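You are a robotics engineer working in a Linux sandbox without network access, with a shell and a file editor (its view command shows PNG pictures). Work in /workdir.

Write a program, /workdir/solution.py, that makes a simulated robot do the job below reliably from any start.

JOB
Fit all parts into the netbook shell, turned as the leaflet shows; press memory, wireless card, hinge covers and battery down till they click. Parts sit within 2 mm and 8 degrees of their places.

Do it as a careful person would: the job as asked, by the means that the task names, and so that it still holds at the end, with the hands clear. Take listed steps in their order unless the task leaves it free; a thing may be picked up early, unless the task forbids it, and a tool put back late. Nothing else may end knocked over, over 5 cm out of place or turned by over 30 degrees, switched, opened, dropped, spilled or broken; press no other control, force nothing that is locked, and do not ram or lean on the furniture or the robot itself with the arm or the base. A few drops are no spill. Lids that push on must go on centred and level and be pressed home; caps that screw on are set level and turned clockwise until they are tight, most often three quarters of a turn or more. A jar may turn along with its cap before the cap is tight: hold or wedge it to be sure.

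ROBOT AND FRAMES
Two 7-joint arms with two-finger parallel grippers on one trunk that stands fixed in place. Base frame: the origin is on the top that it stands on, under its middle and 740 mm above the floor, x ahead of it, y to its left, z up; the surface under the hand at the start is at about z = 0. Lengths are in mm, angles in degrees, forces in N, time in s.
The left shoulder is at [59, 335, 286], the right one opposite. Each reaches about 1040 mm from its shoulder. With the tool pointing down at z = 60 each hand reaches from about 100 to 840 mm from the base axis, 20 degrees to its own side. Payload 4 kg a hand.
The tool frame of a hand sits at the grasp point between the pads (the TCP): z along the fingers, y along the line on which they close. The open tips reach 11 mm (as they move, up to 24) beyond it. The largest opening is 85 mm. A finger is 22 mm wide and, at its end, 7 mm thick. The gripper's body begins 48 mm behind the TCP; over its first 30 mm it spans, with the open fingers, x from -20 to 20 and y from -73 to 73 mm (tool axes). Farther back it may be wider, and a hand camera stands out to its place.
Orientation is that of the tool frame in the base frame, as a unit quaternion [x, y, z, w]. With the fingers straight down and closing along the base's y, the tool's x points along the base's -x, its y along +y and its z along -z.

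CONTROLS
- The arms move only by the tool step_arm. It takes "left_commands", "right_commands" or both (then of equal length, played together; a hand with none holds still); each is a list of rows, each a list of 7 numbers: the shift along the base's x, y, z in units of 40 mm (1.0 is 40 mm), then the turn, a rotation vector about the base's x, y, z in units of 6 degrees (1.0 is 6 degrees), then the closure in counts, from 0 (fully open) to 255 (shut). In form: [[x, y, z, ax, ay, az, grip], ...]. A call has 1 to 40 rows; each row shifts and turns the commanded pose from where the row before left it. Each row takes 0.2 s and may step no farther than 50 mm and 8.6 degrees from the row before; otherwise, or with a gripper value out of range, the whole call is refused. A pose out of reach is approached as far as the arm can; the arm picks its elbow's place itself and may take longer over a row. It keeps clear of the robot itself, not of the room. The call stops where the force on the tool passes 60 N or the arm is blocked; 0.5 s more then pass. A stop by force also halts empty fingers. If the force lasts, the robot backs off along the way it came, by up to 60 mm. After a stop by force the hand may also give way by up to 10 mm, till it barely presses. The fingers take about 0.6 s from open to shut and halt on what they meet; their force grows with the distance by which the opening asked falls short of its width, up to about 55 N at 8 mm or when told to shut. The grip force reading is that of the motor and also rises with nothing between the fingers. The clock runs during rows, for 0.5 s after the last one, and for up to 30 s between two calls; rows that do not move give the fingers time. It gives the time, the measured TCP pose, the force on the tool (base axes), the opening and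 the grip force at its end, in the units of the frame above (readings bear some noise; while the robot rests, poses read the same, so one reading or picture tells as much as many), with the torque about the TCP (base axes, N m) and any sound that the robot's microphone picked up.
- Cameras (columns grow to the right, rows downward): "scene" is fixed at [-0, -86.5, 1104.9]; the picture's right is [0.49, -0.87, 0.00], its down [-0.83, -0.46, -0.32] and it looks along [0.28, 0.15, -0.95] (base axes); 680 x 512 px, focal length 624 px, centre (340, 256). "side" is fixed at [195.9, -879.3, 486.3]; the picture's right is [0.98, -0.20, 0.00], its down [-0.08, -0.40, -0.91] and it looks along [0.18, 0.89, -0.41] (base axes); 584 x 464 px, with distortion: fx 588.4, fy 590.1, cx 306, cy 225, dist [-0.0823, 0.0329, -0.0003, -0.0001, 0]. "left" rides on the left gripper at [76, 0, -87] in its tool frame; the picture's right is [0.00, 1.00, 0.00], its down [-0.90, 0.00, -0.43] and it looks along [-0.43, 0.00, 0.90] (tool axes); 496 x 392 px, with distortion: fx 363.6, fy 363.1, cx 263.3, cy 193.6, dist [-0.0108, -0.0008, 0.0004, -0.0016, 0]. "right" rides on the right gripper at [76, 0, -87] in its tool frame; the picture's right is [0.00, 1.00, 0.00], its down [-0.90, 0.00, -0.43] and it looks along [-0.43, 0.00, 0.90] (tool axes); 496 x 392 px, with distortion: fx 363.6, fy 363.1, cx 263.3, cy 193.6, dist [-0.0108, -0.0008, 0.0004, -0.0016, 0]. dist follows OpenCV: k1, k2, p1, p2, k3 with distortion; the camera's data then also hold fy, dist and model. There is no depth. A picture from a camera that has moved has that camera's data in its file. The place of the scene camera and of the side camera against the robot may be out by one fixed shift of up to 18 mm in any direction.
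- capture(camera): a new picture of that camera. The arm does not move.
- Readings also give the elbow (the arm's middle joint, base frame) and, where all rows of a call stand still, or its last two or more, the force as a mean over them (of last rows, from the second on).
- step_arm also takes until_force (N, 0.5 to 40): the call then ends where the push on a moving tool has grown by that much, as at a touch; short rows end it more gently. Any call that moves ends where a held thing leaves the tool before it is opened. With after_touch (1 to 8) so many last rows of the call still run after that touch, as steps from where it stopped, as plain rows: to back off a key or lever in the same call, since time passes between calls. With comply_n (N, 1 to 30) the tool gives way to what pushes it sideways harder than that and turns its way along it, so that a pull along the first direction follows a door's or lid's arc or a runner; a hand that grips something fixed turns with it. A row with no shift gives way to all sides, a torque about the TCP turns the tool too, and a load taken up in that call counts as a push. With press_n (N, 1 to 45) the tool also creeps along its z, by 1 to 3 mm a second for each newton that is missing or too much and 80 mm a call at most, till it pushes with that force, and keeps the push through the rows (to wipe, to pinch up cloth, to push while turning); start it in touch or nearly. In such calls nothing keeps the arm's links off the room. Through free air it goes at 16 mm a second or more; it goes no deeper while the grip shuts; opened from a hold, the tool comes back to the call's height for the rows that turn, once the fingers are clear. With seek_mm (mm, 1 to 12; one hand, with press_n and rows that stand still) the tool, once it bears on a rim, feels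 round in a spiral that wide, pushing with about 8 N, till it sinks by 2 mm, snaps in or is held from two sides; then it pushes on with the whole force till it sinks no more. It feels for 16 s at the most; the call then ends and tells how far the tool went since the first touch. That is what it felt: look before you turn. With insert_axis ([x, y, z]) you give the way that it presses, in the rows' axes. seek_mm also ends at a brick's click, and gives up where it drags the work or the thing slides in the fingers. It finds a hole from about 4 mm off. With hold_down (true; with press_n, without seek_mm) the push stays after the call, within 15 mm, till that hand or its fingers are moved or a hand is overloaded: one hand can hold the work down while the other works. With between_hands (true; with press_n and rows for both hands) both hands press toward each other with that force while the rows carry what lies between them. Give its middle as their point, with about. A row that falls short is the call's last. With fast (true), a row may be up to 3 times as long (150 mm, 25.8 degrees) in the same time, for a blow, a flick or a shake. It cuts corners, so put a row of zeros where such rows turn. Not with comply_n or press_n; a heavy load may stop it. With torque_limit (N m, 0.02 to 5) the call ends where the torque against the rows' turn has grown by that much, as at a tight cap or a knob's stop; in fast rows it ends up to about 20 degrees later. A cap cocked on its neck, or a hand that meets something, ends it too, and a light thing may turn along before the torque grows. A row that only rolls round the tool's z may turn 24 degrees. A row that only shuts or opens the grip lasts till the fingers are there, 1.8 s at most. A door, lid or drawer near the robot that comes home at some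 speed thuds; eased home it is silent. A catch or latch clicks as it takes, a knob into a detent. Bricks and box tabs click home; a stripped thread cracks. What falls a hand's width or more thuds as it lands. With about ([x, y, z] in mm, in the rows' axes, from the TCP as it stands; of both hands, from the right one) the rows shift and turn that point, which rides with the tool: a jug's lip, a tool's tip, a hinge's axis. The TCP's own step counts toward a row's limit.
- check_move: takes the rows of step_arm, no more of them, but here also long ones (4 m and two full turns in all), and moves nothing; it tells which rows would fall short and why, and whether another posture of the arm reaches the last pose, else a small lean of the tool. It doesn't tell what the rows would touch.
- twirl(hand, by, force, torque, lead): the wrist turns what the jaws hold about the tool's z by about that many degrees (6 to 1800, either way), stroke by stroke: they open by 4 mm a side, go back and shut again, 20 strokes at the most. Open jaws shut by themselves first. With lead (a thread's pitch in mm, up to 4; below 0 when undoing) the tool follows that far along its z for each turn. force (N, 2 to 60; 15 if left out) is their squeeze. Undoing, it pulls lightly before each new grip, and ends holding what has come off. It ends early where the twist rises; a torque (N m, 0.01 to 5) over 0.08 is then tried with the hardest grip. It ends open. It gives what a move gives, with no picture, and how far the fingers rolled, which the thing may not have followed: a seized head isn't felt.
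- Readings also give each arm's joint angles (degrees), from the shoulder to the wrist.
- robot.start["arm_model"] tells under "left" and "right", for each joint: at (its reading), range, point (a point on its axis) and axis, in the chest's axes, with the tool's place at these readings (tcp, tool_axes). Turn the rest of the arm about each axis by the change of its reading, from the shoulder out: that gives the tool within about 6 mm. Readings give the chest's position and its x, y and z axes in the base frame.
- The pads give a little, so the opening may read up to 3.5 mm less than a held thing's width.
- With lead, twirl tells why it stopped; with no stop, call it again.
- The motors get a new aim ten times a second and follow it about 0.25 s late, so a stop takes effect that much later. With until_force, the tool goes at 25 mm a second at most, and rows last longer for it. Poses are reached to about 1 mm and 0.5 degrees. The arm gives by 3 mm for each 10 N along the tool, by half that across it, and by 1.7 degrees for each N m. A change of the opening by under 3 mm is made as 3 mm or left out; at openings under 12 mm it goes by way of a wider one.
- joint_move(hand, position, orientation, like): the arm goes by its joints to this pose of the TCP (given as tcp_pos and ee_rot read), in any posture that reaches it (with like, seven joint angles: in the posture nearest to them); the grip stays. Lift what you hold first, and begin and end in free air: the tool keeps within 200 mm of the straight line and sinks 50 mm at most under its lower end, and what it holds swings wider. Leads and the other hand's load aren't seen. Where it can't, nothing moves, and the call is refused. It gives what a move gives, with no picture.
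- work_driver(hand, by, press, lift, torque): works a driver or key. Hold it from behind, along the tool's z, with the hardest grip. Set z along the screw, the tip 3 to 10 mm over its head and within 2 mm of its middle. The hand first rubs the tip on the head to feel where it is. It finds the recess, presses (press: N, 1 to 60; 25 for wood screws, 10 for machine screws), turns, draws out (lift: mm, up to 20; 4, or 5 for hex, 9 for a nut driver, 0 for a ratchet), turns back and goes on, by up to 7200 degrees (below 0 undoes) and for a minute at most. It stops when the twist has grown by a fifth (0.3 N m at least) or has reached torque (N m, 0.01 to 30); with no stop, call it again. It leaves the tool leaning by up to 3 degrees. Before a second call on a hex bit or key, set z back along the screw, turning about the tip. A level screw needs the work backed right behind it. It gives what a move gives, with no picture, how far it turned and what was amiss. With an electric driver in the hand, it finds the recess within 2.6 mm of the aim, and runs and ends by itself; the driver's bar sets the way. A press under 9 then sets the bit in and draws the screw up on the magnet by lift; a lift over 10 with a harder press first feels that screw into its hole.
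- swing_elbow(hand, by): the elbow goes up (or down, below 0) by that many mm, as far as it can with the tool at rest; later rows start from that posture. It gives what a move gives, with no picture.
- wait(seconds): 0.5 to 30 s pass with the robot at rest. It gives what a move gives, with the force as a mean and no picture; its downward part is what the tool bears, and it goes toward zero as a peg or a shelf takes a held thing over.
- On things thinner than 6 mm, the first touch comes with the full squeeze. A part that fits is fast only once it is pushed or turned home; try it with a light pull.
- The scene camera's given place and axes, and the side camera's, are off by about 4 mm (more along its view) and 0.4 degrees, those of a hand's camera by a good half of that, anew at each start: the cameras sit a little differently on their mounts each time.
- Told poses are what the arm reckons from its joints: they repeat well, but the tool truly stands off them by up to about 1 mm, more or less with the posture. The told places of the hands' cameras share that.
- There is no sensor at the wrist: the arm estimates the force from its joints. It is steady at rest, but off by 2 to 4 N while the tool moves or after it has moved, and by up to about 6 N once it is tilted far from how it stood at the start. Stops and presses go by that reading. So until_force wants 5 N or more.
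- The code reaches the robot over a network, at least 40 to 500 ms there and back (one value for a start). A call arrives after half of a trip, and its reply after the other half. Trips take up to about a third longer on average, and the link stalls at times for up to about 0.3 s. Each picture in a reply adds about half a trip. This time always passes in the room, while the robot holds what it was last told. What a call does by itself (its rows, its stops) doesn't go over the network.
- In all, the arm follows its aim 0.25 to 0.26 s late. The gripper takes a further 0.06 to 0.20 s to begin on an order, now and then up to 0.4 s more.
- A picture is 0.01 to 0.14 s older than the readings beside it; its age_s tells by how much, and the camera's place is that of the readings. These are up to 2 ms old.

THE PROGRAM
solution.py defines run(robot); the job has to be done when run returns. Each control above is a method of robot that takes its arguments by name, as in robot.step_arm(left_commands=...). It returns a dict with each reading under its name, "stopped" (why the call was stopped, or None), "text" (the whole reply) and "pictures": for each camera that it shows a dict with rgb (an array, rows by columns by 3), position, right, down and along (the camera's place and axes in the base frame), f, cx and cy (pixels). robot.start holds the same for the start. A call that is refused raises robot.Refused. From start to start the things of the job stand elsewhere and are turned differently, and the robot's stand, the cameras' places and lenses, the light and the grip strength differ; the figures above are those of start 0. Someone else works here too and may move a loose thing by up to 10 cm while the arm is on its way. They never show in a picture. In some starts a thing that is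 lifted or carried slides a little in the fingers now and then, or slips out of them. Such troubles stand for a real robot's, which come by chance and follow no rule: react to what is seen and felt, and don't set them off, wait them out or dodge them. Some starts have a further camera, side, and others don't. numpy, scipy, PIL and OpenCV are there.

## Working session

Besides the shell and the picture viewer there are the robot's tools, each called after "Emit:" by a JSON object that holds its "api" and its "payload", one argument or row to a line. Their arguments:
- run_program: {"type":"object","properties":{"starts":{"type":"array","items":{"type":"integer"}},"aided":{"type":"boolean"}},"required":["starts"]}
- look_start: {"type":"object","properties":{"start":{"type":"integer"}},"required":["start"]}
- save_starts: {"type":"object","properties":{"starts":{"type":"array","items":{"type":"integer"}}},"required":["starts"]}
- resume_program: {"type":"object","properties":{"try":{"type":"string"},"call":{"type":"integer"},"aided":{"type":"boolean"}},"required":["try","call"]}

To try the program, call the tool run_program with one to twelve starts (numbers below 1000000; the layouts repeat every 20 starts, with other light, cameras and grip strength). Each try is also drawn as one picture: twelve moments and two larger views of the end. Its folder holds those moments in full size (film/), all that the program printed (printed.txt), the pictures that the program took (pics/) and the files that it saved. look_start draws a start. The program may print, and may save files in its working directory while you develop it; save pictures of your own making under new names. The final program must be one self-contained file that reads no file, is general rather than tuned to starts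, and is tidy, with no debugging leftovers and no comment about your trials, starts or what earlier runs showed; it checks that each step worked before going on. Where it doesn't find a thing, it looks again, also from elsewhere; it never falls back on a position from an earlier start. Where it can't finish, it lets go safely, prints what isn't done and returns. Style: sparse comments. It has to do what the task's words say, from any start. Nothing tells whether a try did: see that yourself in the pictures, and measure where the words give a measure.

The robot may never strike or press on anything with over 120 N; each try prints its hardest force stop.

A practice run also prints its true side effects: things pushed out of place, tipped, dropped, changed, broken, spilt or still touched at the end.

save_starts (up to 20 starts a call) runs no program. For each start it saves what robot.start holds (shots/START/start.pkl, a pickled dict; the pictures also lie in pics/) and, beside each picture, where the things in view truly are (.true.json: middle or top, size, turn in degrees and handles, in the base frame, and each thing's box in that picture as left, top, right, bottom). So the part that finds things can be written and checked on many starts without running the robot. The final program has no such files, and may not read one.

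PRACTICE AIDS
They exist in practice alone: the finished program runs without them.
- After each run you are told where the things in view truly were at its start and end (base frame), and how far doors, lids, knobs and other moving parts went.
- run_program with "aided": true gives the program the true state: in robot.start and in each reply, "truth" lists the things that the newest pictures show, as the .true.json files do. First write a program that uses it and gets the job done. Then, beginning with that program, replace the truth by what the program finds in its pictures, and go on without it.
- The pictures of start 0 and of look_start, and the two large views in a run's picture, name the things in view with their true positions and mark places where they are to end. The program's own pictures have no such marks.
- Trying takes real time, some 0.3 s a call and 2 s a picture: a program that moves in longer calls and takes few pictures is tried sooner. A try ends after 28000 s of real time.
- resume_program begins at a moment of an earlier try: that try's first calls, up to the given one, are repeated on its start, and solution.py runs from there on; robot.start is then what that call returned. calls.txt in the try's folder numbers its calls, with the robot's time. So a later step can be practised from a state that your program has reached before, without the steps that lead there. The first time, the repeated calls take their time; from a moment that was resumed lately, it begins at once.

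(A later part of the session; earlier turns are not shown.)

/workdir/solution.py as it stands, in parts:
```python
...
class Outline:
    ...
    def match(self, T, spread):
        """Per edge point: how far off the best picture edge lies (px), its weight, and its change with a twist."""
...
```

```bash
cd /workdir && mkdir -p old/m14 && cp -r src solution.py old/m14/
cat > ev.py <<'EOF'
import sys,re
run,starts=sys.argv[1],sys.argv[2:]
for s in starts:
    print('##### start',s)
    n=t=0
    for l in open(f'runs/{run}_start{s}/log.txt'):
        m=re.match(r'  #(\d+)( t(\d+))?',l)
        if m:
            n=int(m.group(1)); t=int(m.group(3) or t)
            if 'REFUSED' in l or ('stopped' in l.lower() and 'until_force' not in l) or 'thud' in l or 'crack' in l: print(n,t,'   ',l.strip()[:30],'...',l.strip()[-130:])
            continue
        if re.match(r'(BARRED|NOT TAKEN|PUT ASIDE|SLIPPED|SITS NOT|SEARCH|sought|Trace|   slid|PLAN .* None)',l): print(n,t,l.strip()[:170])
        elif l.startswith('===='): print(n,t,l.strip()[5:],end=' | ') if False else None
EOF
python ev.py 014 0 2 4 6; grep -n "review" runs/014_start0/log.txt; ls runs/014_start0/pics | tail -5; cat runs/014_start0/printed.txt | tail
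```

```text
##### start 0
133 273     #133 t273 step r 6 g220 [202.5 ... 14, 85, -12, 52, -34]  ['stopped in row 6 (right hand): the held thing left the tool; the commanded pose is now the measured one']
133 273 SLIPPED
361 601 slid s0.61 n50 [ 0.04  0.01 -0.13  0.01  0.07 -0.06]
363 604 slid s0.64 n50 [ 0.03  0.   -0.03  0.01 -0.12 -0.03]
367 609 slid s0.63 n50 [ 0.1   0.02 -0.13  0.02 -0.19 -0.04]
400 658 slid s0.46 n24 [ 1.31  1.29 -0.8  -8.63  8.64 -0.01]
438 718 slid s0.41 n23 [ 3.37 -0.03 -4.52 -0.    0.25 -0.01]
440 721 slid s0.31 n22 [ 0.41  0.    0.15  0.01 -0.2   0.  ]
442 723 slid s0.33 n22 [ 3.28 -0.01 -4.72  0.01  1.21 -0.01]
521 854 slid s0.82 n37 [-2.46 -1.47 -3.15 -3.    5.19  0.02]
523 857 slid s0.81 n20 [-0.43 -0.28 -5.69  5.51 -9.54  0.02]
525 860 slid s0.73 n59 [-0.96 -0.59  3.47 -0.12  0.22  0.03]
538 877 SITS NOT coin cell s0.34 n124 [-0.11  0.81  1.61  0.51  0.2  -0.22]
545 887 SITS NOT coin cell s0.30 n287 [ 1.4   1.31  2.91 -1.56  2.23 -1.13]
561 914     #561 t914 step r 1 g208 [321.2 ... , 0, 107, -9, 25, 26]  ['stopped in row 1 (right hand): the held thing left the tool; the commanded pose is now the measured one']
565 919 NOT TAKEN
776 1237     #776 t1237 step l 39 g250 [279 ... 2, 104, -61, 39, -24]  ['stopped in row 32 (left hand): the held thing left the tool; the commanded pose is now the measured one']
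776 1237 SLIPPED
927 1497     #927 t1497 step l 32 g223 [361 ...  -21, 90, 39, 43, 50]  ['stopped in row 25 (left hand): the held thing left the tool; the commanded pose is now the measured one']
927 1497 SLIPPED
1077 1723 SITS NOT battery s0.71 n640 [-0.16 -0.12  1.62 -0.32  0.26  0.1 ]
1083 1731 SITS NOT battery s0.72 n1280 [-0.31 -0.01  1.57 -0.14  0.13 -0.01]
1202 1904 SITS NOT hinge cover s0.69 n373 [-0.61  0.25  1.41 -1.1   0.55 -0.06]
##### start 2
306 487 slid s0.55 n51 [-0.12 -0.61  1.04 -0.11  0.    0.07]
308 490 slid s0.55 n45 [-0.    9.3   1.13 22.73 -0.03  0.08]
310 492 slid s0.52 n51 [-0.03 -0.98  1.76  0.05 -0.01  0.08]
312 495 slid s0.55 n45 [-0.01  9.3   1.12 22.62 -0.03  0.16]
314 498 slid s0.81 n51 [ -0.12  -9.4    7.17 -22.14   0.11  -0.08]
316 502 slid s0.64 n51 [-0.06  1.7  -3.62 -0.82  0.02 -0.02]
318 504 slid s0.51 n51 [ 0.04 -0.71  1.47  0.62 -0.02  0.06]
352 553 slid s0.52 n13 [-2.79 -0.01  2.93  0.   -0.    0.  ]
412 643 slid s0.47 n24 [-3.28 -1.83 -4.65  0.27 -0.48 -0.04]
428 670     #428 t670 step r 3 g247 [290.1 ... , 'stopped in row 3 (right hand): it sank and bears again, or is held from two sides; the commanded pose is now the measured one']
428 670 sought -5.083521339475588 [ 0.87  4.12 -5.08] [-0.3  0.6 -0.8]
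439 683 SITS NOT drive buffer s0.20 n98 [ 0.51  0.26  1.54  0.09  0.64 -0.01]
445 691 SITS NOT drive buffer s0.18 n207 [-0.11 -0.06  1.07 -1.26  2.39  0.2 ]
468 722 slid s0.46 n23 [-2.93  1.74 -4.6  -0.63 -1.08 -0.03]
478 742     #478 t742 step r 3 g247 [290.8 ... , 'stopped in row 3 (right hand): it sank and bears again, or is held from two sides; the commanded pose is now the measured one']
478 742 sought -4.751104036342234 [ 1.58  3.81 -4.75] [-0.3 -0.9  0.1]
488 753 SITS NOT drive buffer s0.22 n122 [0.22 0.3  1.52 1.81 1.42 0.21]
494 761 SITS NOT drive buffer s0.19 n221 [0.08 0.4  0.89 1.95 1.23 0.43]
515 789 slid s0.46 n22 [-1.72  3.07 -4.48 -1.58 -0.9  -0.04]
527 811     #527 t811 step r 3 g247 [290.4 ... , 'stopped in row 3 (right hand): it sank and bears again, or is held from two sides; the commanded pose is now the measured one']
527 811 sought -4.761460258942357 [ 0.97  3.09 -4.76] [-0.2 -0.8  0.8]
537 823 SITS NOT drive buffer s0.26 n93 [ 0.43  0.28 -0.38 -0.32  0.09 -0.05]
543 831 SITS NOT drive buffer s0.20 n205 [ 0.14 -0.11  0.42 -0.69 -0.34 -0.02]
564 857 slid s0.51 n23 [-0.03  1.32 -1.05  6.91 -0.   -0.01]
566 860 slid s0.42 n23 [-0.03 -5.06 -3.54 -7.06 -0.01 -0.02]
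568 862 slid s0.41 n25 [-0.07 -2.74 -4.16  2.19  0.01 -0.06]
570 864 slid s0.41 n25 [-0.06 -2.87 -4.38  2.36  0.01 -0.06]
577 874 slid s0.43 n25 [-0.05  0.38 -0.26  2.82 -0.   -0.03]
580 885     #580 t885 step r 3 g247 [293.2 ... , 'stopped in row 3 (right hand): it sank and bears again, or is held from two sides; the commanded pose is now the measured one']
580 885 sought -0.30071628332215994 [ 2.98  3.06 -0.3 ] [ 0.3 -0.7  0.4]
590 896 SITS NOT drive buffer s0.25 n104 [ 1.26 -0.36 -0.73 -1.08 -0.27 -0.18]
596 904 SITS NOT drive buffer s0.19 n184 [ 0.07 -1.61 -1.11 -0.96  1.31  0.02]
617 932 slid s0.43 n24 [-2.36  2.47 -4.39 -1.04 -1.03 -0.05]
629 954     #629 t954 step r 3 g247 [291.3 ... , 'stopped in row 3 (right hand): it sank and bears again, or is held from two sides; the commanded pose is now the measured one']
629 954 sought -4.2483036677615615 [ 1.1   3.45 -4.25] [ 0.4 -1.6  0.4]
639 966 SITS NOT drive buffer s0.26 n104 [ 0.32  0.57 -0.12 -0.09  1.14  0.11]
645 974 SITS NOT drive buffer s0.24 n192 [-0.07  0.57 -0.46  0.43  0.54 -0.1 ]
667 1003 slid s0.46 n24 [-2.5   2.62 -4.29 -0.51 -0.5  -0.06]
689 1036     #689 t1036 step r 3 g247 [288. ... , 'stopped in row 3 (right hand): it sank and bears again, or is held from two sides; the commanded pose is now the measured one']
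689 1036 sought -4.287386536997026 [-1.39  4.7  -4.29] [-0.7 -1.3 -0.4]
699 1048 SITS NOT drive buffer s0.22 n89 [-0.17  0.21 -0.57 -0.01  1.46 -0.02]
705 1056 SITS NOT drive buffer s0.20 n204 [-0.29 -0.32  0.13 -1.37  1.57 -0.12]
726 1083 slid s0.44 n24 [-2.72 -2.63 -4.27  0.79 -0.79 -0.04]
728 1085 slid s0.42 n24 [-1.65 -1.8  -0.95  7.74 -7.71  0.1 ]
738 1109     #738 t1109 step r 3 g247 [289. ... , 'stopped in row 3 (right hand): it sank and bears again, or is held from two sides; the commanded pose is now the measured one']
738 1109 sought -3.8998905936503263 [-0.35  3.57 -3.9 ] [-0.2 -2.2  0.6]
748 1121 SITS NOT drive buffer s0.22 n101 [-0.29 -1.78 -0.48 -0.04 -0.14 -0.1 ]
754 1129 SITS NOT drive buffer s0.19 n212 [-0.28 -0.27 -0.05 -0.22 -0.57  0.13]
770 1152     #770 t1152 step r 1 g247 [290. ... -17, 116, 19, 30, 50]  ['stopped in row 1 (right hand): the held thing left the tool; the commanded pose is now the measured one']
774 1157 NOT TAKEN
795 1188 NOT TAKEN
817 1217 slid s0.50 n24 [  0.68   1.19  -0.78 -12.93   7.46   0.01]
819 1219 slid s0.42 n23 [  0.89   1.37  -0.08 -16.69   9.68  -0.08]
824 1226 slid s0.42 n23 [  0.75   1.17  -0.24 -18.03  10.44  -0.06]
826 1229 slid s0.33 n23 [ 2.33  4.03 -2.55 -4.66  2.69 -0.01]
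828 1231 slid s0.46 n23 [-0.38 -0.71 -0.86 -7.41  4.28 -0.03]
830 1234 slid s0.70 n26 [ 3.34  5.84  2.6  -0.33  0.18  0.02]
832 1236 slid s0.42 n26 [ 0.02  0.07  2.35  5.44 -3.17  0.02]
834 1239 slid s0.71 n26 [ 0.19  0.33  0.   -5.29  3.05 -0.  ]
836 1241 slid s0.40 n26 [ 1.62  2.81  1.1   6.16 -3.58  0.01]
839 1262 sought 14.001441254946535 [ 1.51 -1.56 14.  ] [-1.1  0.6  2.8]
842 1265 slid s0.84 n5 [ 1.21  2.1  -5.74 -8.25  4.75  0.  ]
844 1268 slid s0.48 n9 [ 0.76  1.3  -0.62 -8.47  4.88 -0.  ]
846 1271 slid s0.48 n10 [ 2.88  4.97  0.84 -0.82  0.48 -0.01]
848 1273 slid s0.47 n10 [ 0.18  0.3   0.06 -0.01  0.01 -0.01]
849 1275     #849 t1275 step r 5 g247 [302. ... he force on the tool passed its limit at 66 N (the readings are from after the stop); the commanded pose is now the measured one']
850 1275 slid s0.49 n13 [ 0.76  1.33 -3.58 -8.29  4.77  0.01]
852 1277 slid s0.50 n14 [ 0.75  1.32 -3.61 -8.34  4.79  0.01]
854 1280 slid s0.50 n14 [ 0.73  1.33 -3.62 -8.7   4.98  0.03]
855 1282     #855 t1282 step r 5 g247 [303. ... he force on the tool passed its limit at 69 N (the readings are from after the stop); the commanded pose is now the measured one']
857 1300 sought 22.52973810201638 [ 6.21  6.01 22.53] [-4.1  1.3  3. ]
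858 1302 PUT ASIDE
944 1454 slid s0.41 n22 [-0.1  -0.16 -0.99  1.87 -0.51 -0.01]
948 1459 slid s0.43 n22 [-0.67 -2.33 -3.94  0.85 -0.23 -0.02]
950 1461 slid s0.41 n21 [-0.16 -0.37 -0.83 -0.35  0.09 -0.  ]
952 1464 slid s0.41 n22 [-0.64 -2.21 -3.86  1.14 -0.31 -0.02]
1038 1603 slid s0.86 n38 [-1.79 -0.12 -1.79 -0.02  2.27  0.  ]
1040 1605 slid s0.89 n20 [ -0.68  -0.01  -5.06   0.   -10.61   0.01]
1042 1608 slid s0.71 n58 [-1.91 -0.05  2.23 -0.01  3.26  0.03]
1057 1626 SITS NOT coin cell s0.42 n139 [2.22 0.9  2.76 1.04 1.21 0.19]
1063 1634 SITS NOT coin cell s0.38 n278 [2.47 0.82 2.86 0.58 0.7  0.28]
1085 1666 NOT TAKEN
1323 2021     #1323 t2021 step l 7 g250 [373 ... 2, the hardest at 69 N', 'stopped in row 4 (left hand): the held thing left the tool; the commanded pose is now the measured one']
1323 2021 SLIPPED
1376 2113 SLIPPED
1410 2164     #1410 t2164 step l 7 g223 [128 ... 2, the hardest at 69 N', 'stopped in row 7 (left hand): the held thing left the tool; the commanded pose is now the measured one']
1410 2164 SLIPPED
1646 2542 SITS NOT battery s0.73 n632 [ 0.17  0.46  1.57  0.11  0.07 -0.03]
1756 2707     #1756 t2707 step r 11 g247 [29 ... , the hardest at 69 N', 'stopped in row 9 (right hand): the held thing left the tool; the commanded pose is now the measured one']
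1756 2707 SLIPPED
1801 2776 slid s0.38 n22 [-3.13  1.83 -4.85  0.42  0.74 -0.01]
1803 2779 slid s0.46 n24 [ -0.5    0.26  -0.09  -7.61 -13.19   0.01]
1811 2790 slid s0.67 n30 [ 0.19 -0.16 -0.34  7.8  13.49 -0.01]
##### start 4
338 534 slid s0.55 n50 [ 1.87  0.   -2.15  0.03 -1.42 -0.11]
342 540 slid s0.48 n50 [-0.12 -0.01  0.26  0.02 -0.06 -0.07]
416 652 slid s0.36 n24 [-2.04  2.03 -4.42 -1.45 -1.45  0.  ]
418 654 slid s0.37 n24 [-2.13  2.11 -4.37 -1.07 -1.07  0.  ]
420 657 slid s0.36 n24 [-0.48  0.47 -0.73 -0.02 -0.02  0.  ]
422 660 slid s0.39 n22 [-2.13  2.18 -3.84  0.23  0.22 -0.01]
424 662 slid s0.36 n24 [-0.46  0.44 -0.69 -0.08 -0.08  0.  ]
501 792 slid s0.85 n37 [-1.45  1.31 -1.55  2.48  2.51  0.01]
503 794 slid s0.80 n38 [-1.13  1.12 -2.15  1.48  1.49  0.01]
505 797 slid s0.77 n21 [-0.3   0.39 -5.73 -8.14 -8.13 -0.05]
507 800 slid s0.70 n60 [-0.8   0.79  3.78  0.79  0.79  0.01]
522 819 SITS NOT coin cell s0.44 n121 [ 1.55 -1.61  1.25  0.22  1.63  0.57]
529 828 SITS NOT coin cell s0.34 n285 [ 1.47 -1.17  3.71  0.04  4.43 -0.28]
550 860 NOT TAKEN
661 1032 slid s0.57 n216 [ 0.   -0.11  0.23 -0.01 -0.31  0.24]
849 1326 SITS NOT hinge cover s0.64 n248 [-0.04  0.07  1.43  0.44 -0.31 -0.6 ]
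941 1468 SITS NOT battery s0.82 n640 [-0.36  0.24  1.45  0.26 -0.04  0.04]
947 1474 SITS NOT battery s0.79 n1314 [-0.46  0.18  1.41  0.2  -0.04  0.05]
##### start 6
295 436 slid s0.64 n45 [-0.   -0.84  1.05 -0.68  0.01 -0.03]
297 439 slid s0.55 n45 [-0.   -0.58  0.75 -0.46  0.01 -0.03]
333 484 slid s0.45 n24 [-2.69  2.62 -3.45 -0.9  -0.92  0.04]
347 507     #347 t507 step r 3 g247 [341.2 ... , 'stopped in row 3 (right hand): it sank and bears again, or is held from two sides; the commanded pose is now the measured one']
347 507 sought -3.7493744304641723 [ 0.84  4.9  -3.75] [ 0.1 -0.4  1.8]
357 519 SITS NOT drive buffer s0.19 n126 [-0.96 -0.21  0.99 -1.36 -0.29 -0.01]
363 526 SITS NOT drive buffer s0.19 n237 [-1.36 -0.03  0.24 -1.71 -1.36 -0.25]
384 552 slid s0.41 n24 [-3.35  1.88 -4.78 -0.18 -0.32  0.04]
386 554 slid s0.42 n21 [-3.67  2.05 -4.53 -0.08 -0.15  0.04]
388 556 slid s0.41 n24 [-3.46  1.95 -4.55 -0.61 -1.06  0.03]
390 559 slid s0.41 n24 [-3.49  1.98 -4.48 -0.49 -0.86  0.02]
424 607 slid s0.42 n24 [-2.3  -1.41 -4.11  1.47 -2.55  0.03]
426 610 slid s0.31 n24 [-3.36 -2.05 -4.47 -0.56  0.95  0.03]
428 612 slid s0.33 n24 [-3.24 -1.97 -4.18 -0.63  1.08  0.03]
509 737 slid s0.83 n37 [-1.15  2.15 -3.04  3.57  2.03 -0.02]
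511 739 slid s0.70 n59 [-1.21  2.37 -2.69 -8.53 -4.98 -0.02]
526 756 SITS NOT coin cell s0.24 n141 [ 0.81 -0.74  2.11  2.13  0.19  0.11]
532 763 SITS NOT coin cell s0.29 n248 [ 0.36 -2.27  0.51  1.18  2.2   0.01]
552 793 NOT TAKEN
574 824 NOT TAKEN
1861:  #1192 pic 270 right review
1864:  #1195 pic 271 right review
1868:  #1199 pic 272 right review
1871:  #1202 pic 273 right review
980_left.png
995_left.json
995_left.png
998_left.json
998_left.png
done
```

```bash
cd /workdir && cat dev.py rv.py && cat src/a_base.py src/b_stuff.py
```

```text
import sys,glob,pickle,json,time
sys.path.insert(0,'/workdir')
from geo import tile,ortho,proj,tri,onz
for f in sorted(glob.glob('/workdir/src/*.py')):
    exec(compile(open(f).read(),f,'exec'))
np.set_printoptions(precision=2,suppress=True,linewidth=170)
def load(run,start='*',only=None):
    d=glob.glob(f'/workdir/runs/{run:03d}_start{start}')[0];S=pickle.load(open(d+'/shots.pkl','rb'))
    P=sorted((f for f in glob.glob(d+'/pics/*.png') if not f.split('/')[-1].startswith('000')),key=lambda f:int(f.split('/')[-1].split('_')[0]))
    for k,c in enumerate(S):
        if c['rgb'] is None and (only is None or k in only): c['rgb']=cv2.imread(P[k])[:,:,::-1].copy()
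    return S
def draw(view,items,scale=3,crop=None,screens=None,rot=True):
    im=cv2.resize(view.rgb[:,:,::-1],None,fx=scale,fy=scale,interpolation=cv2.INTER_CUBIC);pts=[]
    for model,T in items:
        o=Outline(view,model,T,3,screens(view) if screens else (),most=3000)
        if not len(o.points): continue
        off,w,J=o.match(T,1.2);pts.append(o.uv)
        for uv,ww in zip(o.uv,w/np.where(o.crease,.5,1)):
            p=((uv+.5)*scale-.5)*8
            cv2.circle(im,(int(p[0]),int(p[1])),8,(0,255,0) if ww>.4 else (255,0,255),-1,cv2.LINE_AA,3)
    if crop and pts:
        p=np.vstack(pts);c=(p.min(0)+p.max(0))/2*scale;r=max((p.max(0)-p.min(0)).max()*scale*.62,20)
        f=crop/2/r;im=cv2.warpAffine(im,np.array([[f,0,crop/2-f*c[0]],[0,f,crop/2-f*c[1]]]),(crop,crop),flags=cv2.INTER_LINEAR)
    elif crop: im=cv2.resize(im,(crop,crop))
    return cv2.rotate(im,cv2.ROTATE_180) if rot else im
def shape_fit(build,par,free,obs,spreads=(3,2,1.2,.8,.8),sig=None,screens=None,pprior=3.0,verbose=True):
    """obs: list of [view,T]; each view gets its own pose with prior sig about its T."""
    par=dict(par);p0=dict(par);Ts=[T for v,T in obs];sig=np.diag(1/np.square(sig if sig is not None else [.7,.7,.7,.15,.15,.15]))
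    V=lambda p:np.vstack([s.points for s in build(p)])
    for sp in spreads:
        m=Model(build(par),1.5);v0=V(par);D=np.stack([(V({**par,k:par[k]+.01})-v0)/.01 for k in free],-1)
        outs=[Outline(v,m,T,round(2*sp+1),screens(v) if screens else (),most=1500) for (v,_),T in zip(obs,Ts)]
        n=len(free);dp=np.zeros(n)
        for it in range(3):
            N=n+6*len(obs);H=np.zeros((N,N));b=np.zeros(N);H[:n,:n]+=np.eye(n)/pprior**2;b[:n]-=(dp+np.array([par[k]-p0[k] for k in free]))/pprior**2;res=[]
            for j,o in enumerate(outs):
                s=slice(n+6*j,n+6*j+6);H[s,s]+=sig;b[s]+=sig@twist_between(Ts[j],obs[j][1])
                if not len(o.points): continue
                e=m.ends[o.index];a=m.share[o.index][:,:,None];dP=D[e[:,0]]*(1-a)+D[e[:,1]]*a
                o.points=m.edge_points[o.index]+dP@dp
                off,w,J=o.match(Ts[j],sp);Jp=np.einsum('nk,nkp->np',J[:,:3],dP);res.append(off[w>.3]);w=w/sp**2
                A=np.c_[Jp,J];idx=np.r_[:n,n+6*j:n+6*j+6];H[np.ix_(idx,idx)]+=A.T@(A*w[:,None]);b[idx]+=A.T@(off*w)
            x=np.linalg.solve(H,b);dp+=x[:n];Ts=[nudged(T,x[n+6*j:n+6*j+6]) for j,T in enumerate(Ts)]
        for k,d in zip(free,dp):par[k]+=d
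    sd=np.sqrt(np.diag(np.linalg.inv(H)))[:n]
    if verbose:print('rms %.2f'%np.concatenate(res).std(),' '.join('%s=%.2f(%.2f)'%(k,par[k],s) for k,s in zip(free,sd)))
    return par,Ts
def handeye(views,Ts,mount=None,kin=(.4,.4,.4,.06,.06,.06)):
    """views with fitted object poses Ts -> mount, object pose"""
    from scipy.optimize import least_squares
    CO=[inv(v.camera)@T for v,T in zip(views,Ts)]
    def f(x):
        X=nudged(MOUNT,x[:6]);O=nudged(Ts[0],x[6:])
        return np.r_[np.concatenate([twist_between(v.tool,O@inv(c)@inv(X))/kin for v,c in zip(views,CO)]),x[:6]/[3,3,3,.3,.3,.3]]
    r=least_squares(f,np.zeros(12),loss='soft_l1');x=r.x
    return nudged(MOUNT,x[:6]),nudged(Ts[0],x[6:]),(r.fun[:-6].reshape(-1,6)*kin)
from fake import *
def rviews(run,st,pick=lambda c:True,final=True):
    S=load(run,st,only=());idx=[k for k,c in enumerate(S) if pick(c)];S=load(run,st,only=set(idx));V=[]
    for k in idx:
        c=S[k];m,g=(S[-1] if final else c)['cal'][c['hand']];v=View(c,c['hand'],m,c['width'] or 85,g,c.get('balls',np.array([[59,y,z,48] for y in(335,-335) for z in range(30,300,30)])));v.g=g;v.tag=c['tag'];v.c_=c;v.k=k;V.append(v)
    return V,S
def rbench(c):
    b=Bench([]);b.table=c['table'];b.things=[Thing(KINDS[n],T) for n,T,_ in c['things']];return b
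"""Fits the parts into the netbook shell, in the leaflet's order, guided by the hand cameras."""
import collections
import functools
import itertools
import math

import cv2
import numpy as np
from scipy import ndimage
from scipy.optimize import least_squares
from scipy.spatial import ConvexHull
from scipy.spatial.transform import Rotation


# ---------------------------------------------------------------- frames (mm, degrees)

UP = np.array([0.0, 0.0, 1.0])
DOWN = np.diag([-1.0, 1.0, -1.0])


def norm(v):
    return float(np.linalg.norm(v))


def unit(v):
    v = np.asarray(v, float)
    return v / np.maximum(np.linalg.norm(v, axis=-1, keepdims=True), 1e-12)


def turn(vector):
    return cv2.Rodrigues(np.radians(np.asarray(vector, float)))[0]


def turn_of(R):
    return Rotation.from_matrix(R).as_rotvec(degrees=True)


def rz(angle):
    return turn([0, 0, angle])


def frame(R=None, p=(0, 0, 0)):
    T = np.eye(4)
    if R is not None:
        T[:3, :3] = R
    T[:3, 3] = p
    return T


def flat(x, y, z=0.0, yaw=0.0):
    return frame(rz(yaw), (x, y, z))


def inv(T):
    return frame(T[:3, :3].T, -T[:3, :3].T @ T[:3, 3])


def apply(T, points):
    return np.asarray(points, float) @ T[:3, :3].T + T[:3, 3]


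def shifted(T, d):
    return frame(T[:3, :3], T[:3, 3] + d)


def raised(T, height):
    return shifted(T, UP * height)


def nudged(T, twist):
    """T after a small shift and turn that are given in its own axes."""
    return T @ frame(turn(twist[3:]), twist[:3])


def twist_between(A, B):
    D = inv(A) @ B
    return np.r_[D[:3, 3], turn_of(D[:3, :3])]


def yaw_of(T):
    return math.degrees(math.atan2(T[1, 0] - T[0, 1], T[0, 0] + T[1, 1]))


def tilt_of(T):
    return math.degrees(math.acos(np.clip(T[2, 2], -1, 1)))


def wrap(angle, period=360.0):
    return (angle + period / 2) % period - period / 2


def turn_onto(a, b):
    """The least turn that takes direction a to direction b."""
    axis = np.cross(a, b)
    if norm(axis) < 1e-9 and np.dot(a, b) < 0:
        return turn(180 * unit(np.cross(a, np.roll(a, 1) + [0.1, 0.2, 0.3])))
    return turn(unit(axis) * math.degrees(math.atan2(norm(axis), np.dot(a, b))))


# ---------------------------------------------------------------- shapes made of convex solids

class Solid:
    def __init__(self, points, stuff, mark=False):
        self.points = np.asarray(points, float)
        self.stuff = stuff
        self.mark = mark

    def moved(self, T):
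        return Solid(apply(T, self.points), self.stuff, self.mark)


def oblong(x, y, w, d):
    return np.array([[x + i * w / 2, y + j * d / 2] for i, j in ((-1, -1), (1, -1), (1, 1), (-1, 1))])


def circle(x, y, diameter, n=16):
    a = 2 * np.pi * (np.arange(n) + 0.5) / n
    r = diameter / 2 / math.cos(math.pi / n) ** 0.7
    return np.c_[x + r * np.cos(a), y + r * np.sin(a)]


def stack(stuff, *levels):
    return Solid(np.vstack([np.c_[outline, np.full(len(outline), z)] for outline, z in levels]), stuff)


def prism(stuff, outline, z0, z1):
    return stack(stuff, (outline, z0), (outline, z1))


def box(stuff, x, y, w, d, z0, z1):
    return prism(stuff, oblong(x, y, w, d), z0, z1)


def mark(stuff, outline, z, layer=1):
    """Something printed on a top face."""
    return Solid(prism(stuff, outline, z - 0.3, z + 0.03 * layer).points, stuff, True)


def scatter(solid, hull, spacing):
    """Evenly spread points on a solid's faces, as rows of place, normal, area and stuff."""
    a, b, c = solid.points[hull.simplices].transpose(1, 0, 2)
    ends = np.cumsum(np.linalg.norm(np.cross(b - a, c - a), axis=1) / 2)
    k = np.arange(math.ceil(ends[-1] / spacing ** 2)) + 0.5
    at = k * ends[-1] / len(k)
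    f = np.searchsorted(ends, at)
    begins = np.r_[0, ends[:-1]]
    u, v = np.sqrt((at - begins[f]) / (ends[f] - begins[f]))[:, None], (k * 0.618034 % 1)[:, None]
    rows = np.c_[a[f] + u * (b[f] + v * (c[f] - b[f]) - a[f]), hull.equations[f, :3],
                 np.tile([ends[-1] / len(k), STUFFS.index(solid.stuff)], (len(k), 1))]
    return rows


class Model:
    """A rigid thing: its planes for ray casting, and points along its edges and on its faces."""

    def __init__(self, solids, spacing=2.0):
        self.solids = solids
        self.corners = np.vstack([s.points for s in solids])
        self.low, self.high = self.corners.min(0), self.corners.max(0)
        self.stuffs = np.array([STUFFS.index(s.stuff) for s in solids])
        self.middles = np.array([(s.points.min(0) + s.points.max(0)) / 2 for s in solids])
        self.radii = np.array([np.linalg.norm(s.points - m, axis=1).max() for s, m in zip(solids, self.middles)])
        self.planes, edges, faces, first = [], [], [], 0
        for solid in solids:
            hull = ConvexHull(solid.points)
            planes = hull.equations
            self.planes.append(planes[np.unique(planes.round(4), axis=0, return_index=True)[1]])
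            faces.append(scatter(solid, hull, spacing))
            for f, others in enumerate(hull.neighbors):
                for g in others[others > f]:
                    a, b = np.intersect1d(hull.simplices[f], hull.simplices[g])
                    facing = planes[f, :3] @ planes[g, :3]
                    on_top = min(a, b) >= len(solid.points) // 2
                    if facing < 0.9995 and (on_top or not solid.mark):
                        n = max(1, round(norm(solid.points[a] - solid.points[b]) / spacing))
                        edges += [np.r_[first + a, first + b, (k + 0.5) / n, planes[f, :3], planes[g, :3]]
                                  for k in range(n)]
            first += len(solid.points)
        edges = np.array(edges)
        self.ends, self.share = edges[:, :2].astype(int), edges[:, 2:3]
        self.sides = edges[:, 3:].reshape(-1, 2, 3)
        a, b = self.corners[self.ends[:, 0]], self.corners[self.ends[:, 1]]
        self.edge_points, self.edge_ways = a + self.share * (b - a), unit(b - a)
        owners = np.repeat(np.arange(len(solids)), [len(s.points) for s in solids])[self.ends[::8, 0]]
        self.wires = [np.vstack([s.points, self.edge_points[::8][owners == k]]) for k, s in enumerate(solids)]
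        self.skin, self.normals, self.areas, self.skin_stuffs = self.bare_faces(np.vstack(faces))
        self.cloud = np.vstack([self.corners, self.edge_points, self.skin])
        self.middle, self.size = (self.low + self.high) / 2, self.high - self.low
        self.radius = norm(self.size) / 2

    def bare_faces(self, faces):
        outside = faces[:, :3] + 0.01 * faces[:, 3:6]
        bare = np.ones(len(faces), bool)
        for planes in self.planes:
            bare &= (outside @ planes[:, :3].T + planes[:, 3]).max(1) > 0
        return faces[bare, :3], faces[bare, 3:6], faces[bare, 6], faces[bare, 7].astype(int)

    def seen_from_above(self, T):
        return np.vstack([self.corners, self.edge_points, self.skin[self.normals @ T[2, :3] > 0.2]])

    def cast(self, origin, rays):
        """Per ray: the distance to the first solid, its stuff (-1: none) and its normal there."""
        depth = np.full(len(rays), np.inf)
        stuff = np.full(len(rays), -1)
        normal = np.zeros((len(rays), 3))
        to = self.middles - origin
        near = (to ** 2).sum(1) - (rays @ to.T) ** 2 <= self.radii ** 2 + 1e-6
        for k in np.flatnonzero(near.any(0)):
            i = np.flatnonzero(near[:, k])
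            planes = self.planes[k]
            slope = rays[i] @ planes[:, :3].T
            slope[np.abs(slope) < 1e-9] = 1e-9
            t = -(planes[:, :3] @ origin + planes[:, 3]) / slope
            enter = np.where(slope < 0, t, -np.inf)
            face, t_in = enter.argmax(1), enter.max(1)
            hit = (t_in < np.where(slope > 0, t, np.inf).min(1)) & (t_in > 0) & (t_in < depth[i])
            i = i[hit]
            depth[i], stuff[i], normal[i] = t_in[hit], self.stuffs[k], planes[face[hit], :3]
        return depth, stuff, normal

# ---------------------------------------------------------------- what the things look like

# Per stuff: its colour, how much darker and brighter light and shade make it, and how much its saturation varies.
LOOKS = {
    'black': ((61, 60, 58), 0.25, 1.6, 0.03), 'white': ((208, 207, 199), 0.55, 1.2, 0.01),
    'grey': ((104, 103, 101), 0.45, 1.15, 0.03), 'metal': ((186, 185, 183), 0.33, 1.4, 0.05),
    'green': ((55, 102, 66), 0.5, 1.25, 0.13), 'gold': ((212, 183, 95), 0.6, 1.2, 0.11),
    'red': ((168, 58, 50), 0.35, 1.2, 0.25), 'purple': ((122, 70, 142), 0.35, 1.2, 0.15),
    'yellow': ((212, 176, 54), 0.4, 1.15, 0.19), 'orange': ((216, 132, 54), 0.5, 1.15, 0.19),
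    'copper': ((135, 74, 40), 0.35, 1.7, 0.17), 'blue': ((70, 98, 160), 0.5, 1.2, 0.1),
    'mat': ((75, 112, 142), 0.5, 1.25, 0.04), 'wood': ((184, 162, 122), 0.42, 1.25, 0.04),
    'hole': ((46, 45, 43), 0.2, 1.7, 0.05), 'label': ((215, 214, 207), 0.55, 1.2, 0.01),
    'print': ((131, 130, 128), 0.4, 1.7, 0.01), 'worktop': ((150, 150, 144), 0.5, 1.3, 0.02),
}
STUFFS = list(LOOKS)
COLOURS = np.array([look[0] for look in LOOKS.values()], float)
TONE_LOW, TONE_STEP, TONE_BINS = np.array([2.6, -1.0, -1.5]), np.array([0.1, 0.02, 0.02]), (32, 128, 128)


def tone_of(rgb):
    """Brightness, redness and blueness, all as logarithms."""
    r, g, b = np.moveaxis(np.log(rgb + 10), -1, 0)
    return np.stack([(r + g + b) / 3, r - g, b - g], -1)


def tone_code(rgb):
    bins = ((tone_of(rgb) - TONE_LOW) / TONE_STEP).astype(np.int32)
    return np.ravel_multi_index(np.moveaxis(bins, -1, 0), TONE_BINS, mode='clip').astype(np.int32)


def likeness_of(colour, darkest, brightest, spread):
    """Per tone code, from 0 to 1: how much it looks like this stuff."""
    light, red, blue = np.ix_(*[low + step * (np.arange(n) + 0.5) for low, step, n in zip(TONE_LOW, TONE_STEP, TONE_BINS)])
    low, usual, high = tone_of(np.outer([darkest, 1, brightest], colour))[:, 0]
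    shaded = tone_of((np.exp(light[..., None]) - 10) / (np.exp(usual) - 10) * colour)
    red, blue, hue = red - shaded[..., 1], blue - shaded[..., 2], np.arctan2(shaded[..., 2], shaded[..., 1])
    grain = 0.02 + 1.3 / np.exp(light)
    far = (((light - np.clip(light, low, high)) / 0.1) ** 2
           + ((red * np.cos(hue) + blue * np.sin(hue)) / (grain + spread)) ** 2
           + ((blue * np.cos(hue) - red * np.sin(hue)) / (grain + 0.3 * spread)) ** 2)
    return (1 / (1 + (far / 6) ** 2)).astype(np.float32).ravel()


LIKENESS = np.array([likeness_of(*look) for look in LOOKS.values()])
```

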